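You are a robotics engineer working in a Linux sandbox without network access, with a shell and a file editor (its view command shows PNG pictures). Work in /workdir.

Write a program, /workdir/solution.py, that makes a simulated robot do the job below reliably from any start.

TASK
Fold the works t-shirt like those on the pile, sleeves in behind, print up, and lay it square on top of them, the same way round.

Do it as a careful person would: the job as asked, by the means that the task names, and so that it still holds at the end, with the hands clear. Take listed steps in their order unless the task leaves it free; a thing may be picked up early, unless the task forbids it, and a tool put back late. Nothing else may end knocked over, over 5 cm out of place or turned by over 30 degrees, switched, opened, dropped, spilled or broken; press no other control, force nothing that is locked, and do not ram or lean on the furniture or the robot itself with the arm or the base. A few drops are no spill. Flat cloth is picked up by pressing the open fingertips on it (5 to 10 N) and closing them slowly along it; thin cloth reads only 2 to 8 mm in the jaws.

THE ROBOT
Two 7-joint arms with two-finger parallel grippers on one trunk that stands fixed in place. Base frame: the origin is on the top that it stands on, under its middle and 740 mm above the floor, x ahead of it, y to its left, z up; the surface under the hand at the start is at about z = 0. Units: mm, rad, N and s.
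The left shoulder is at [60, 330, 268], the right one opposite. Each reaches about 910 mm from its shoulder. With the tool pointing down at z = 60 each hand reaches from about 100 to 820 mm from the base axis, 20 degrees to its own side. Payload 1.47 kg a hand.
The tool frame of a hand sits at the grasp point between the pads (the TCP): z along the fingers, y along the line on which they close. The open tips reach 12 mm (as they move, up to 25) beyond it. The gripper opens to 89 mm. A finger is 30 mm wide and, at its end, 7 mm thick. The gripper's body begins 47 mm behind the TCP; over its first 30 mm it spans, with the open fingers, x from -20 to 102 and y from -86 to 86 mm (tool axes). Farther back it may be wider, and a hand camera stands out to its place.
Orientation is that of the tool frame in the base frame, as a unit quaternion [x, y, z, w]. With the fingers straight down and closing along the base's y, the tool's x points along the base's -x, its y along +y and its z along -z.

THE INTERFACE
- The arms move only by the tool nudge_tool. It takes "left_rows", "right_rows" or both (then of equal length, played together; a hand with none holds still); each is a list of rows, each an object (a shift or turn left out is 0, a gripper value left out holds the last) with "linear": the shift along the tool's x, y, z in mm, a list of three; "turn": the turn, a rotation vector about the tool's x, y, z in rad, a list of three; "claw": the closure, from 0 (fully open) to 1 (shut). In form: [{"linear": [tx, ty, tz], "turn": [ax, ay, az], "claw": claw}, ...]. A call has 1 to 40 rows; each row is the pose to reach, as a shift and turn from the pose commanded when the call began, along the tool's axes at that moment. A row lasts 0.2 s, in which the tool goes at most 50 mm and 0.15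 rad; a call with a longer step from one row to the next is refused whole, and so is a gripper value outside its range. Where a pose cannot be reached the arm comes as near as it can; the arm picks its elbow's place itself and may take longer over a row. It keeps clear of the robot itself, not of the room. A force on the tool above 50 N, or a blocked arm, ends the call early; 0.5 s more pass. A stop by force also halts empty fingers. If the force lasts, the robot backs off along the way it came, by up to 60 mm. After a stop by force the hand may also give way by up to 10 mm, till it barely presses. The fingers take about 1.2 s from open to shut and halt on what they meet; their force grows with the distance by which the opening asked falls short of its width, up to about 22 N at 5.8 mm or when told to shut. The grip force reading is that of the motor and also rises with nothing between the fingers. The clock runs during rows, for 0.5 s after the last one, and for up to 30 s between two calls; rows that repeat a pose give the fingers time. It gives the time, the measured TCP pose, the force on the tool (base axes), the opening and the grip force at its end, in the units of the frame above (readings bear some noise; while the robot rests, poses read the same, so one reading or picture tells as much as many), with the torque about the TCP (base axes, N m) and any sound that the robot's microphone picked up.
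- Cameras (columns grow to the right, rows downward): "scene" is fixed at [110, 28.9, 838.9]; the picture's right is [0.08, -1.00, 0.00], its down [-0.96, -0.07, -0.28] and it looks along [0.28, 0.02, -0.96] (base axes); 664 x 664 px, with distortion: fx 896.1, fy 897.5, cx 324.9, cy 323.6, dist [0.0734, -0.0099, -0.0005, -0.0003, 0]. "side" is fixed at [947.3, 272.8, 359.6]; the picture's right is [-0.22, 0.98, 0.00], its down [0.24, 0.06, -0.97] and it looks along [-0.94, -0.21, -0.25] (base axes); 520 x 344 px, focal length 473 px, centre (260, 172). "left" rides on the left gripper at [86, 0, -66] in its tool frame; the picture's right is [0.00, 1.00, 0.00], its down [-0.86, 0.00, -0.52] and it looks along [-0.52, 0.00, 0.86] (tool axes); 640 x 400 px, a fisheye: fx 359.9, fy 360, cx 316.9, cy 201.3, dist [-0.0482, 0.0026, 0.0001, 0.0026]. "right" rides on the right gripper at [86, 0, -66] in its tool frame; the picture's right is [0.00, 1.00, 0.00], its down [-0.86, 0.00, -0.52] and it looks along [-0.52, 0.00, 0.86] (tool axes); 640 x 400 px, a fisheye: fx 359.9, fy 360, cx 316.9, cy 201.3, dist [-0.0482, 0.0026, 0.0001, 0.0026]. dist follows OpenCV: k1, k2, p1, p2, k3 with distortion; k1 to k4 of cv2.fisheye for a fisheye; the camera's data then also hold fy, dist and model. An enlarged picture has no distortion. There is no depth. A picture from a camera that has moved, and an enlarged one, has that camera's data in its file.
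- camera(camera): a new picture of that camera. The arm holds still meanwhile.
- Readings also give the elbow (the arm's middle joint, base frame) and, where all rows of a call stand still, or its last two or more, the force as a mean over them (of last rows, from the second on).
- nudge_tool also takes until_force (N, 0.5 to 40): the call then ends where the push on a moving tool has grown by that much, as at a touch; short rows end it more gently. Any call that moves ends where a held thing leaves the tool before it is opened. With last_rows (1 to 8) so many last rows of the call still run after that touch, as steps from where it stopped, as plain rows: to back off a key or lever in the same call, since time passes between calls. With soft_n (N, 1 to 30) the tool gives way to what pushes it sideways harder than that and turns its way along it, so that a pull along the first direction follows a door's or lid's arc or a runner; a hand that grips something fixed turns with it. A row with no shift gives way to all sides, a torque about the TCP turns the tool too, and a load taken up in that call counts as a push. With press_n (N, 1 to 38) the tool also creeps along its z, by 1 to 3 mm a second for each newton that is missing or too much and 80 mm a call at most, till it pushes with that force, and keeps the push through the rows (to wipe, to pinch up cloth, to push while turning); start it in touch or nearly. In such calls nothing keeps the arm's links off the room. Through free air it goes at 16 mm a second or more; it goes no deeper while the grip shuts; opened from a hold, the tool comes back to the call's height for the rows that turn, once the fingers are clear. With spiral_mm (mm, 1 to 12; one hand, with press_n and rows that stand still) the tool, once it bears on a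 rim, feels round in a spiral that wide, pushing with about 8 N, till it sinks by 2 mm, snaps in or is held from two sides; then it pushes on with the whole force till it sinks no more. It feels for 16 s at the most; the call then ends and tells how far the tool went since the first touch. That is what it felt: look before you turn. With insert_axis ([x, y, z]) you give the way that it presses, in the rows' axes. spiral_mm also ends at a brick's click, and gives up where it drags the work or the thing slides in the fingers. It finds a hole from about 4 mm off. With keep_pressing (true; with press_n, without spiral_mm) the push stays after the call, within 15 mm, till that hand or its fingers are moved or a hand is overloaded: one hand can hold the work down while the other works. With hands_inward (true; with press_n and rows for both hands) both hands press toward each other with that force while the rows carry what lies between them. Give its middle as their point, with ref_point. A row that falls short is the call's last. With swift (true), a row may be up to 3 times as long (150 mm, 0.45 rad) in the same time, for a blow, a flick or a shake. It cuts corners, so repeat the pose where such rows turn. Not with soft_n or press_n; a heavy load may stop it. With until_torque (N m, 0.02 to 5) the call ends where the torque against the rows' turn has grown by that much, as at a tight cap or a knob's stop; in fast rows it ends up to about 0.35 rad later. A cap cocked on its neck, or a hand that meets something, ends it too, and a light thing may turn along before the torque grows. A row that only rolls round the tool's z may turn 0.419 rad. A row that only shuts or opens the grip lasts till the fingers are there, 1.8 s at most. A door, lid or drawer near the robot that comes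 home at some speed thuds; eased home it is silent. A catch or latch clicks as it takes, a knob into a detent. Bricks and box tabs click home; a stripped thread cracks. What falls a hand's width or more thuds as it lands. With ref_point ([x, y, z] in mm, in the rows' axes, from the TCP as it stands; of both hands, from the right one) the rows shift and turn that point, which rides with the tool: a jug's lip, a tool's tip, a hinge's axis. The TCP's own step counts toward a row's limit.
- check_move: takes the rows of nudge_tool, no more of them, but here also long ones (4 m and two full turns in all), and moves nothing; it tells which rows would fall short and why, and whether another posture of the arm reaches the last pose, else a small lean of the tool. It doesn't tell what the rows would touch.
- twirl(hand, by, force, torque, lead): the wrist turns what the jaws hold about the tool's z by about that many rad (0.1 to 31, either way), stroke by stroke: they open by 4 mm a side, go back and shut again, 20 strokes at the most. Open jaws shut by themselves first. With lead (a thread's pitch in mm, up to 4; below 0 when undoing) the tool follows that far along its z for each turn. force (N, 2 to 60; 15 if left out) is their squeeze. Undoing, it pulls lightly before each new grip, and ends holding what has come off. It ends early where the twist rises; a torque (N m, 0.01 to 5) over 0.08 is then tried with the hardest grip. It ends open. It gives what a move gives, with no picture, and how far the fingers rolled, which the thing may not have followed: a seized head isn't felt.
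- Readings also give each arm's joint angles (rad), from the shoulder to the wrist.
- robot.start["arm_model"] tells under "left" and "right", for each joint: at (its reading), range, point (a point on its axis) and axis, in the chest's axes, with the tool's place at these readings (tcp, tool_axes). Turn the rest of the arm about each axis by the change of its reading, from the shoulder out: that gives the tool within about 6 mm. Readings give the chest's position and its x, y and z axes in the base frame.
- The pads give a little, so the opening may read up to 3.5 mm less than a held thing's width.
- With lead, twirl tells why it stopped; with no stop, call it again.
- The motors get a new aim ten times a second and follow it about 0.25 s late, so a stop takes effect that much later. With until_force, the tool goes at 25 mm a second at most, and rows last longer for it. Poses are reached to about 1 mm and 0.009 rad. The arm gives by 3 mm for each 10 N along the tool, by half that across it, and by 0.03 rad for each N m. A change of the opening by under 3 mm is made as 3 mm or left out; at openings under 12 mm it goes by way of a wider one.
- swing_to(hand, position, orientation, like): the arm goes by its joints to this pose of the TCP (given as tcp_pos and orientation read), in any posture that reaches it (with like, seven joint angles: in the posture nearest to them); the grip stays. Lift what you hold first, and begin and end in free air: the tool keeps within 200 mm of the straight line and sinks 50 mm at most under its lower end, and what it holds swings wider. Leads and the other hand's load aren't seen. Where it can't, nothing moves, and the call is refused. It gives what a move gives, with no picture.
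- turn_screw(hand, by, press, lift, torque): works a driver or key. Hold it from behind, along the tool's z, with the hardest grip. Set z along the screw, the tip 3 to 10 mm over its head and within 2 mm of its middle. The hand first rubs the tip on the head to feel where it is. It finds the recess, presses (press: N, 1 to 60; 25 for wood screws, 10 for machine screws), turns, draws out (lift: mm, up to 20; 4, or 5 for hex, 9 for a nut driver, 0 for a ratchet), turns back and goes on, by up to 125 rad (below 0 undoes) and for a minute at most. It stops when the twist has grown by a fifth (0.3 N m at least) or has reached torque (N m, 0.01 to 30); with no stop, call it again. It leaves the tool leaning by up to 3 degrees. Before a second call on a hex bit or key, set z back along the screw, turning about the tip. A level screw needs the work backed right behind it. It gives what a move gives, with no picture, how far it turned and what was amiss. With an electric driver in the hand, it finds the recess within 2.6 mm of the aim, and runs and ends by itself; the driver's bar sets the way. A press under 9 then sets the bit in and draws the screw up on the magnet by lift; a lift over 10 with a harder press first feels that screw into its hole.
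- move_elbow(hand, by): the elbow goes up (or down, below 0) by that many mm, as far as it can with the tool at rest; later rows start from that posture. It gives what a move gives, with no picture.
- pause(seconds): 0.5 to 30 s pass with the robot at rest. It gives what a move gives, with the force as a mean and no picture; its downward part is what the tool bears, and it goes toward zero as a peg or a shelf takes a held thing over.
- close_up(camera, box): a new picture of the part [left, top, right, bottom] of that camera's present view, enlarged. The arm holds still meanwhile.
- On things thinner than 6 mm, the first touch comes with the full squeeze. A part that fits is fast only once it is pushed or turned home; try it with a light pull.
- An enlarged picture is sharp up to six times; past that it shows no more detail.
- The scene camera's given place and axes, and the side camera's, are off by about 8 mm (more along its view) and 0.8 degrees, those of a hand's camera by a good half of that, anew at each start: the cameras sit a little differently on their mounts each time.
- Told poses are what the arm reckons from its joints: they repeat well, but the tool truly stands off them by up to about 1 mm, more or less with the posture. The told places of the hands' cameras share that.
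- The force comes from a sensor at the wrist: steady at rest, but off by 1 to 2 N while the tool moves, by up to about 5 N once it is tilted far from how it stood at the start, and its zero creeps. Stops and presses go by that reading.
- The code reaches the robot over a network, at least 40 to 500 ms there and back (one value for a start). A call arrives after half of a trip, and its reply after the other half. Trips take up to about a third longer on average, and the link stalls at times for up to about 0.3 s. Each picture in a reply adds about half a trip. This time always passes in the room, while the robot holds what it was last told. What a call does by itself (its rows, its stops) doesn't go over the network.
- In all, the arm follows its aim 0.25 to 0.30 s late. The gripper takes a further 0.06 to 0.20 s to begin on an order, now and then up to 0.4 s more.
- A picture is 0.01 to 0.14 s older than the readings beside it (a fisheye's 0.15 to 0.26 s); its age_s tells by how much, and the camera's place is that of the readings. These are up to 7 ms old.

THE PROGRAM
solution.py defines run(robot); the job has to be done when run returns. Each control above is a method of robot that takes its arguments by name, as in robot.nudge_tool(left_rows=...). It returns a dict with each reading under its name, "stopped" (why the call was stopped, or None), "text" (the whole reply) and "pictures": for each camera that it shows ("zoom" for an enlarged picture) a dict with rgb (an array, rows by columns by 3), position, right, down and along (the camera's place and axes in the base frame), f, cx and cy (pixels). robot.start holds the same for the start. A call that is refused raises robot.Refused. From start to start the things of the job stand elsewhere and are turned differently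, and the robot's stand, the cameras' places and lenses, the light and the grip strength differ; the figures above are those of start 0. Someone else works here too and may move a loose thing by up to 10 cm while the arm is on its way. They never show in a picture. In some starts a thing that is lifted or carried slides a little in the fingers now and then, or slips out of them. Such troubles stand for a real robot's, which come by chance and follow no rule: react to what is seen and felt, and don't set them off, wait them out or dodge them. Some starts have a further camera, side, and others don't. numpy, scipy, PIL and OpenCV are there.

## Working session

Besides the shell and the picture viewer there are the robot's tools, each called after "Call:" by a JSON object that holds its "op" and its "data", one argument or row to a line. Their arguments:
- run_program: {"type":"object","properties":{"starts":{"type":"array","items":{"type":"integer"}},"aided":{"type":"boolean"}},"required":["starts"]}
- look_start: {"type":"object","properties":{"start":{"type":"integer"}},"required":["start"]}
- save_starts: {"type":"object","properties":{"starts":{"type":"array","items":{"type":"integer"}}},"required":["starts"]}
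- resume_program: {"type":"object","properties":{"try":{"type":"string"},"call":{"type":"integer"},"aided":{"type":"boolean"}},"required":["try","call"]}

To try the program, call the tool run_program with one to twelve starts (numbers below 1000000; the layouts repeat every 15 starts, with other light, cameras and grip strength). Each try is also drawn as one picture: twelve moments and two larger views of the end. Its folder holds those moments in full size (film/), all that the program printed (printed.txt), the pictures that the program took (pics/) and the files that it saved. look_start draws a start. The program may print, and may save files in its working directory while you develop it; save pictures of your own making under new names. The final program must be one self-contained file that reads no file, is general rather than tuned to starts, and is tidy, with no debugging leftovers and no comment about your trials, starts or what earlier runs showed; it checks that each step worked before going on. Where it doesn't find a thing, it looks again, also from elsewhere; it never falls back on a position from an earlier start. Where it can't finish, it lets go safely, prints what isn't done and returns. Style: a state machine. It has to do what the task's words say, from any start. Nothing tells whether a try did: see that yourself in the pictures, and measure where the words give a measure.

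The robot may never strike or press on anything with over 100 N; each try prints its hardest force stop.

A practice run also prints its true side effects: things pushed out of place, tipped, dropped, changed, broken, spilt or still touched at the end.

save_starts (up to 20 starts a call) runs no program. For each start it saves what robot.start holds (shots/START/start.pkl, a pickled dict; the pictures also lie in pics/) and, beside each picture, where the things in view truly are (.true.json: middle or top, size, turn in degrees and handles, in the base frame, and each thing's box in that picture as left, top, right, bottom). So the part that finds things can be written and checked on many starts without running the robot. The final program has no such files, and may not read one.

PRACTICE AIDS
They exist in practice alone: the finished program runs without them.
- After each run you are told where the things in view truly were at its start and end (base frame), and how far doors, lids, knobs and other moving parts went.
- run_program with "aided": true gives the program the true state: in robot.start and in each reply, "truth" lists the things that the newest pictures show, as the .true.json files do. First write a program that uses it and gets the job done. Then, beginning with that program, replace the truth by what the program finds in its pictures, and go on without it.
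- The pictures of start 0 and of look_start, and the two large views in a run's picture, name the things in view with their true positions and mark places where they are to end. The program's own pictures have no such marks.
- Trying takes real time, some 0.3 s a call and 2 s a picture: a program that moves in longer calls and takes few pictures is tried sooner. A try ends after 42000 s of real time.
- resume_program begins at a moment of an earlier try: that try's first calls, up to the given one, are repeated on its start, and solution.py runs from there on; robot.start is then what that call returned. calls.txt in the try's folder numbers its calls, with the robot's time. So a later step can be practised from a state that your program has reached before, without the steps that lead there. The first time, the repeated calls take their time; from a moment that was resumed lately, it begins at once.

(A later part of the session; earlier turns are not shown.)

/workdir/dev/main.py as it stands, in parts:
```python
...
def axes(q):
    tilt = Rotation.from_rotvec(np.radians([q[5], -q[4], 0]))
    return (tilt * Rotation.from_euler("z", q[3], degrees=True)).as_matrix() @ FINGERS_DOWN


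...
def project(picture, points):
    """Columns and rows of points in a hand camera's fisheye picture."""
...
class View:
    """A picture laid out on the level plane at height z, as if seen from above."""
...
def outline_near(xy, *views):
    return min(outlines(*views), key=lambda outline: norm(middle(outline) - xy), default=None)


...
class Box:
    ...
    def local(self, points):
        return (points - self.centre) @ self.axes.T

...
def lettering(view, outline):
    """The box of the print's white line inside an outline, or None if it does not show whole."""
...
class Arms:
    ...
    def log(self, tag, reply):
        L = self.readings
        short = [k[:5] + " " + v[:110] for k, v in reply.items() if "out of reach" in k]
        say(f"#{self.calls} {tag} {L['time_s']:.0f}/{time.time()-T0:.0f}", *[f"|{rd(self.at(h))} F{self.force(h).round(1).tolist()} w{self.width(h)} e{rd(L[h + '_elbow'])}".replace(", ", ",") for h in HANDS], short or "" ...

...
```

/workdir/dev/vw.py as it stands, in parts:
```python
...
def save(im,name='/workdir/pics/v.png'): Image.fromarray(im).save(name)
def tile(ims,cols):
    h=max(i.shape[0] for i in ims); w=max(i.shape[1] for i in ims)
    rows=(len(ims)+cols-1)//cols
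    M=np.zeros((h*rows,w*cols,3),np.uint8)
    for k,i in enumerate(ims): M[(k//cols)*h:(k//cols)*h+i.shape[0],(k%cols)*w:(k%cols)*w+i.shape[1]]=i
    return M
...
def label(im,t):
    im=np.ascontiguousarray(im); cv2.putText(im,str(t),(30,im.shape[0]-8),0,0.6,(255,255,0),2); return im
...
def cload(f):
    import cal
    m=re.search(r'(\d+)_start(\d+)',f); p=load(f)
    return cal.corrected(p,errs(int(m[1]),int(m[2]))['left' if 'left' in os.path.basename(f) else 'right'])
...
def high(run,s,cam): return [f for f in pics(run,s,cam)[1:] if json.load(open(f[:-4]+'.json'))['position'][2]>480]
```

View /workdir/pics/v.png

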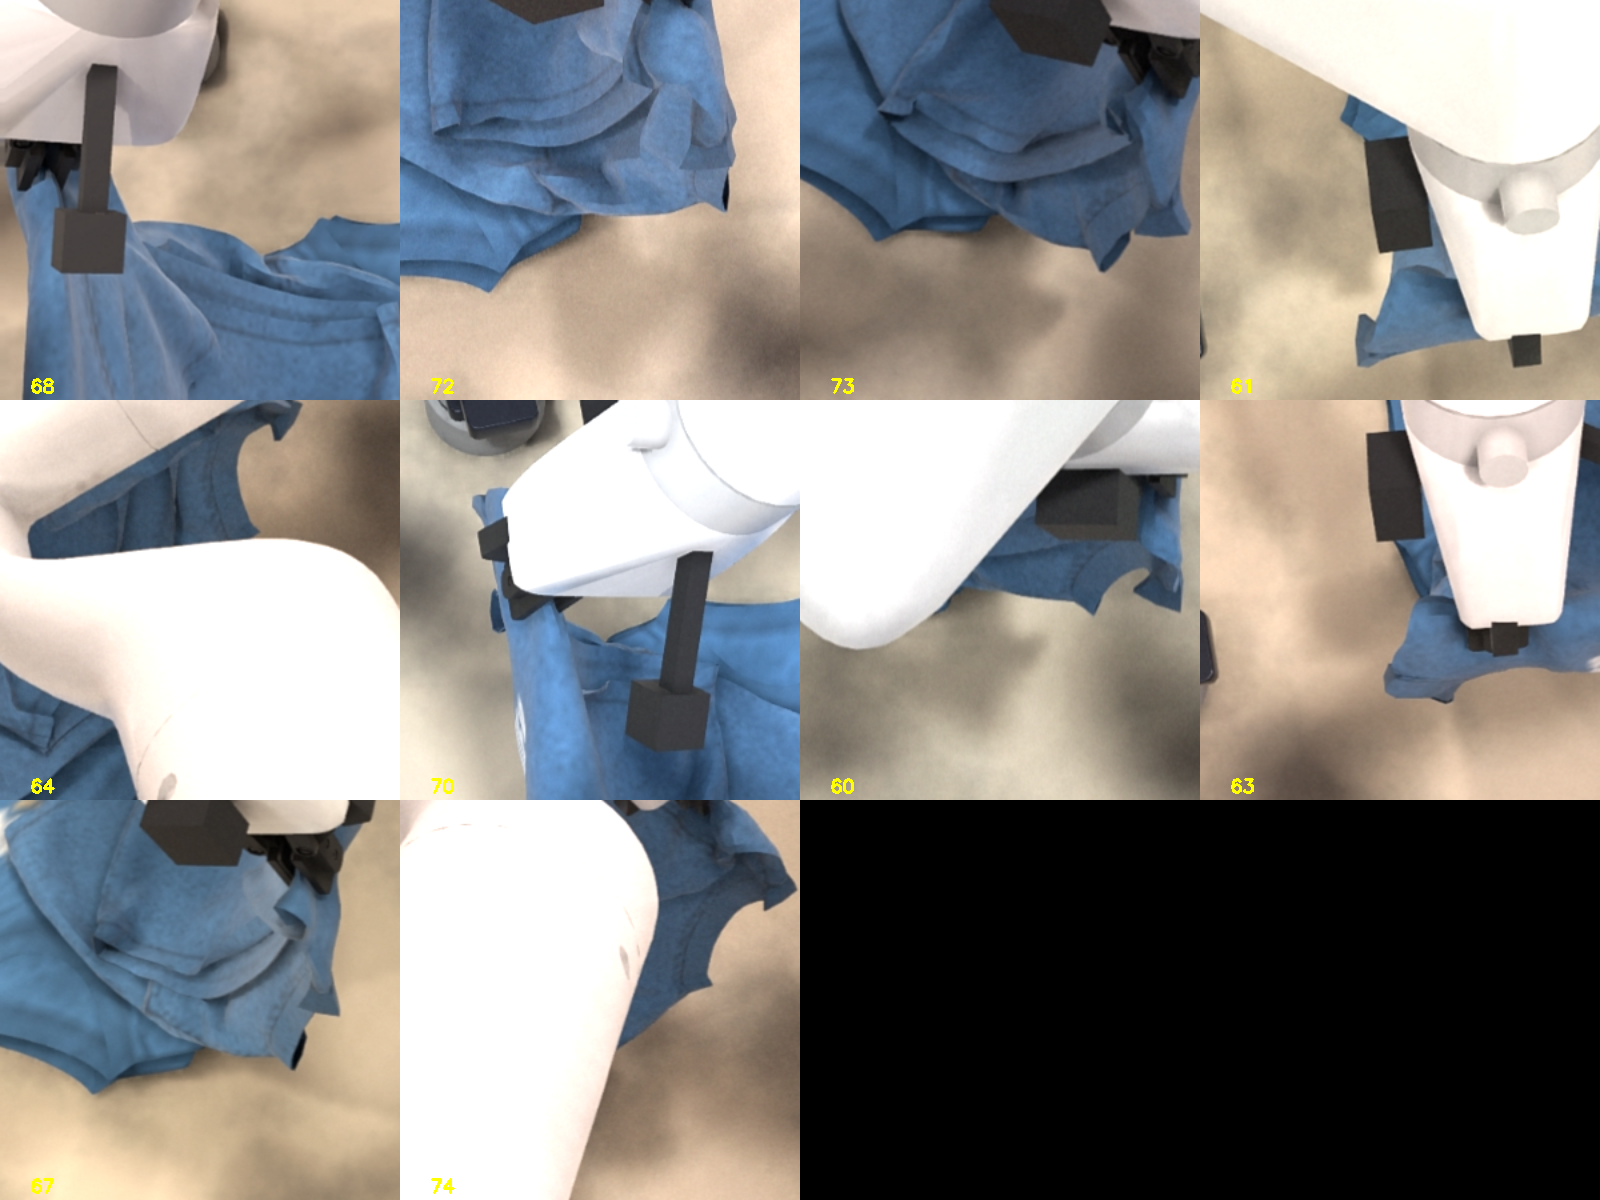

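View /workdir/pics/hf23.png

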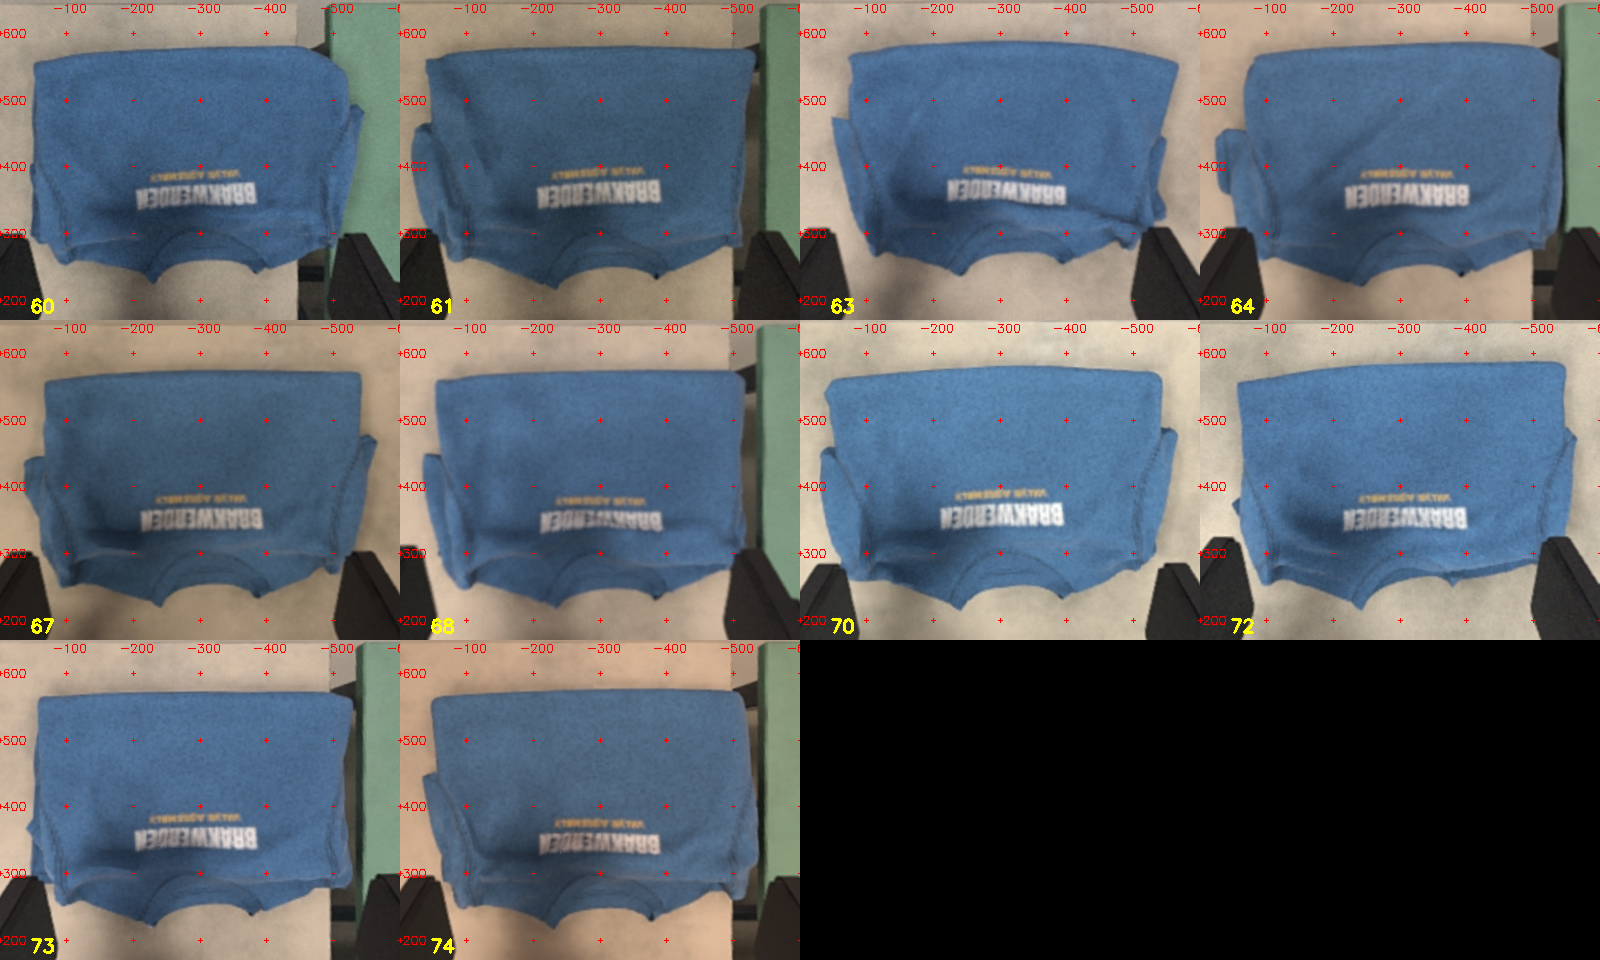

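```bash
cd /workdir; cat > /tmp/a.py <<'E'
from vw import *
import os; os.chdir('/tmp')
import main as M
out={32:'FLIP',38:'FLIP',55:'FLIP',68:'FLIP',72:'FLIP',30:'pleat',37:'pleat',47:'pleat',50:'pleat',59:'bulge',63:'pleat',73:'pleat',57:'ridge'}
rows=[];ims=[]
for r in (20,22,23):
  for d in sorted(glob.glob(f'/workdir/runs/{r:03d}_start*')):
    s=int(d.split('start')[1])
    if s in (31,48,62,65): continue
    hr=high(r,s,'right'); f=hr[-2] if s in (55,59) else hr[-1]
    p=cload(f); v=M.View(p,8); o=M.outline_near(np.array((400,-300)),v); let=M.lettering(v,o)
    V,U=(let.local(o)+(141,0)).T
    e=[round(V[abs(U-u)<w].min()) for u,w in ((140,5),(75,20),(0,5),(-75,20),(-110,5),(-140,5))]
    g=re.search(r'side grips \[(\d+)',open(d+'/log.txt').read())[1]
    A,B=np.meshgrid(np.arange(130,-15,-.8),np.arange(60,-240,-.8),indexing='ij')
    X=np.dstack([let.centre[0]+(A-141)*let.axes[0,0]+B*let.axes[1,0],let.centre[1]+(A-141)*let.axes[0,1]+B*let.axes[1,1],np.full(A.shape,8.)])
    im=cv2.remap(p['rgb'],*M.project(p,X),cv2.INTER_CUBIC).astype(float); im=np.clip((im/np.median(im[...,2])-0.25)*210,0,255).astype(np.uint8)
    rows.append((e[3],s,e,g,out.get(s,''),label(im,f"{s} {out.get(s,'')} g{g}")))
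rows.sort(key=lambda r:r[0])
for r in rows: print(*r[1:5])
save(tile([r[5] for r in rows],4))
E
dev/py /tmp/a.py
```

```text
53 [33, 7, 29, 4, 16, 24] 75 
32 [20, -1, 24, 5, 19, 28] 104 FLIP
46 [28, 4, 30, 9, 23, 36] 80 
30 [37, 11, 38, 10, 21, 30] 127 pleat
34 [36, 10, 33, 10, 19, 27] 95 
35 [33, 9, 33, 10, 23, 35] 98 
33 [27, 3, 28, 11, 28, 42] 122 
44 [34, 12, 39, 12, 21, 30] 87 
47 [31, 6, 34, 12, 21, 29] 75 pleat
52 [27, 2, 30, 12, 25, 40] 75 
61 [32, 5, 32, 13, 22, 32] 85 
45 [37, 6, 30, 14, 24, 35] 84 
59 [42, 14, 42, 16, 23, 32] 91 bulge
70 [34, 4, 33, 16, 22, 32] 80 
50 [45, 11, 43, 17, 24, 33] 86 pleat
58 [33, 6, 37, 17, 26, 34] 75 
41 [29, 4, 36, 18, 24, 32] 88 
42 [32, 12, 37, 18, 27, 37] 99 
38 [35, 13, 41, 19, 26, 37] 112 FLIP
37 [34, 10, 41, 21, 27, 40] 116 pleat
60 [42, 13, 44, 22, 27, 35] 83 
64 [29, 8, 37, 22, 29, 42] 89 
49 [41, 12, 40, 24, 34, 46] 94 
67 [37, 14, 45, 24, 33, 46] 78 
39 [41, 14, 39, 25, 37, 49] 116 
68 [37, 14, 41, 27, 37, 49] 88 FLIP
73 [36, 11, 40, 28, 34, 45] 75 pleat
74 [45, 16, 46, 29, 42, 56] 92 
57 [39, 14, 47, 34, 41, 50] 99 ridge
55 [47, 7, 40, 37, 44, 55] 90 FLIP
63 [36, 14, 49, 40, 49, 61] 76 pleat
72 [38, 5, 49, 41, 51, 57] 92 FLIP
```

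View /workdir/pics/v.png

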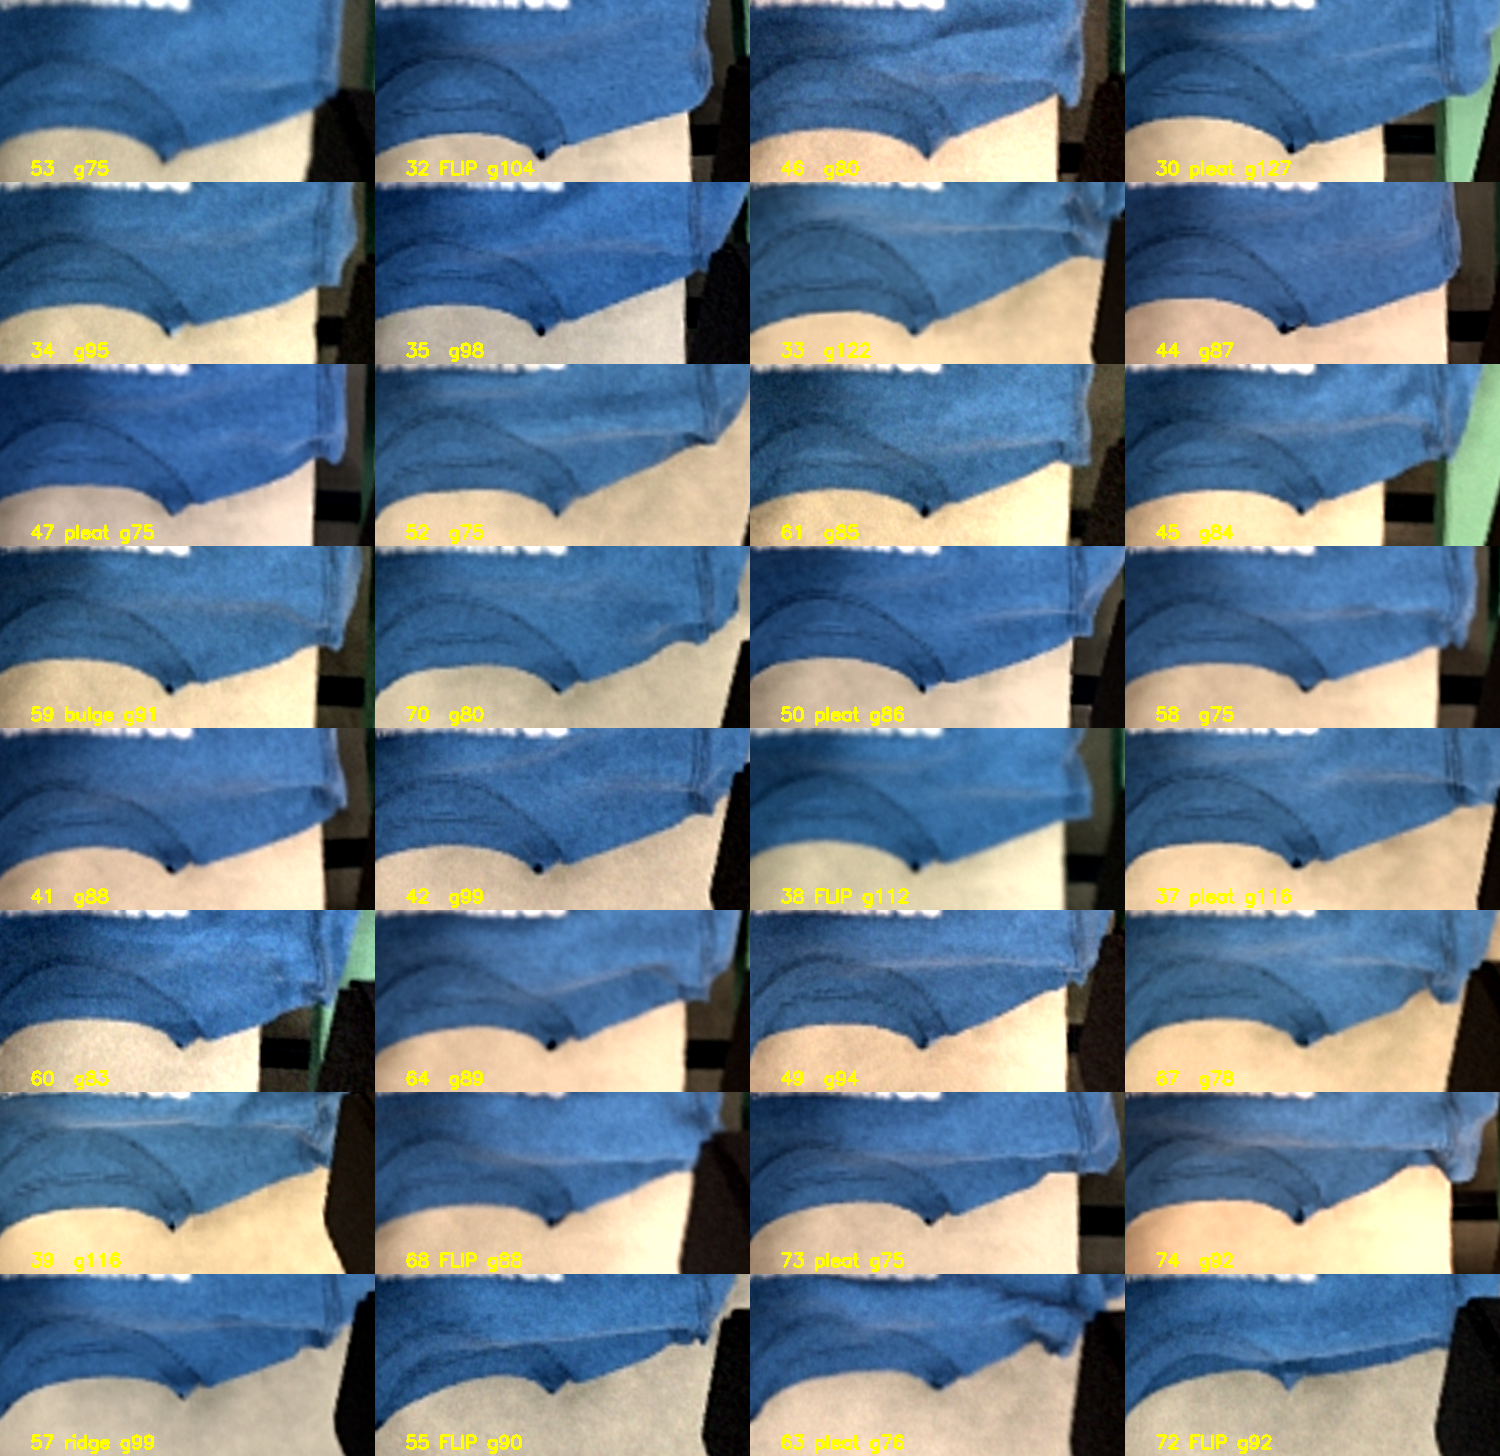

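```bash
cd /workdir && wc -l dev/main.py && ls runs | tail -15
```

```text
864 dev/main.py
022_start57
022_start58
022_start59
023_start60
023_start61
023_start62
023_start63
023_start64
023_start65
023_start67
023_start68
023_start70
023_start72
023_start73
023_start74
```

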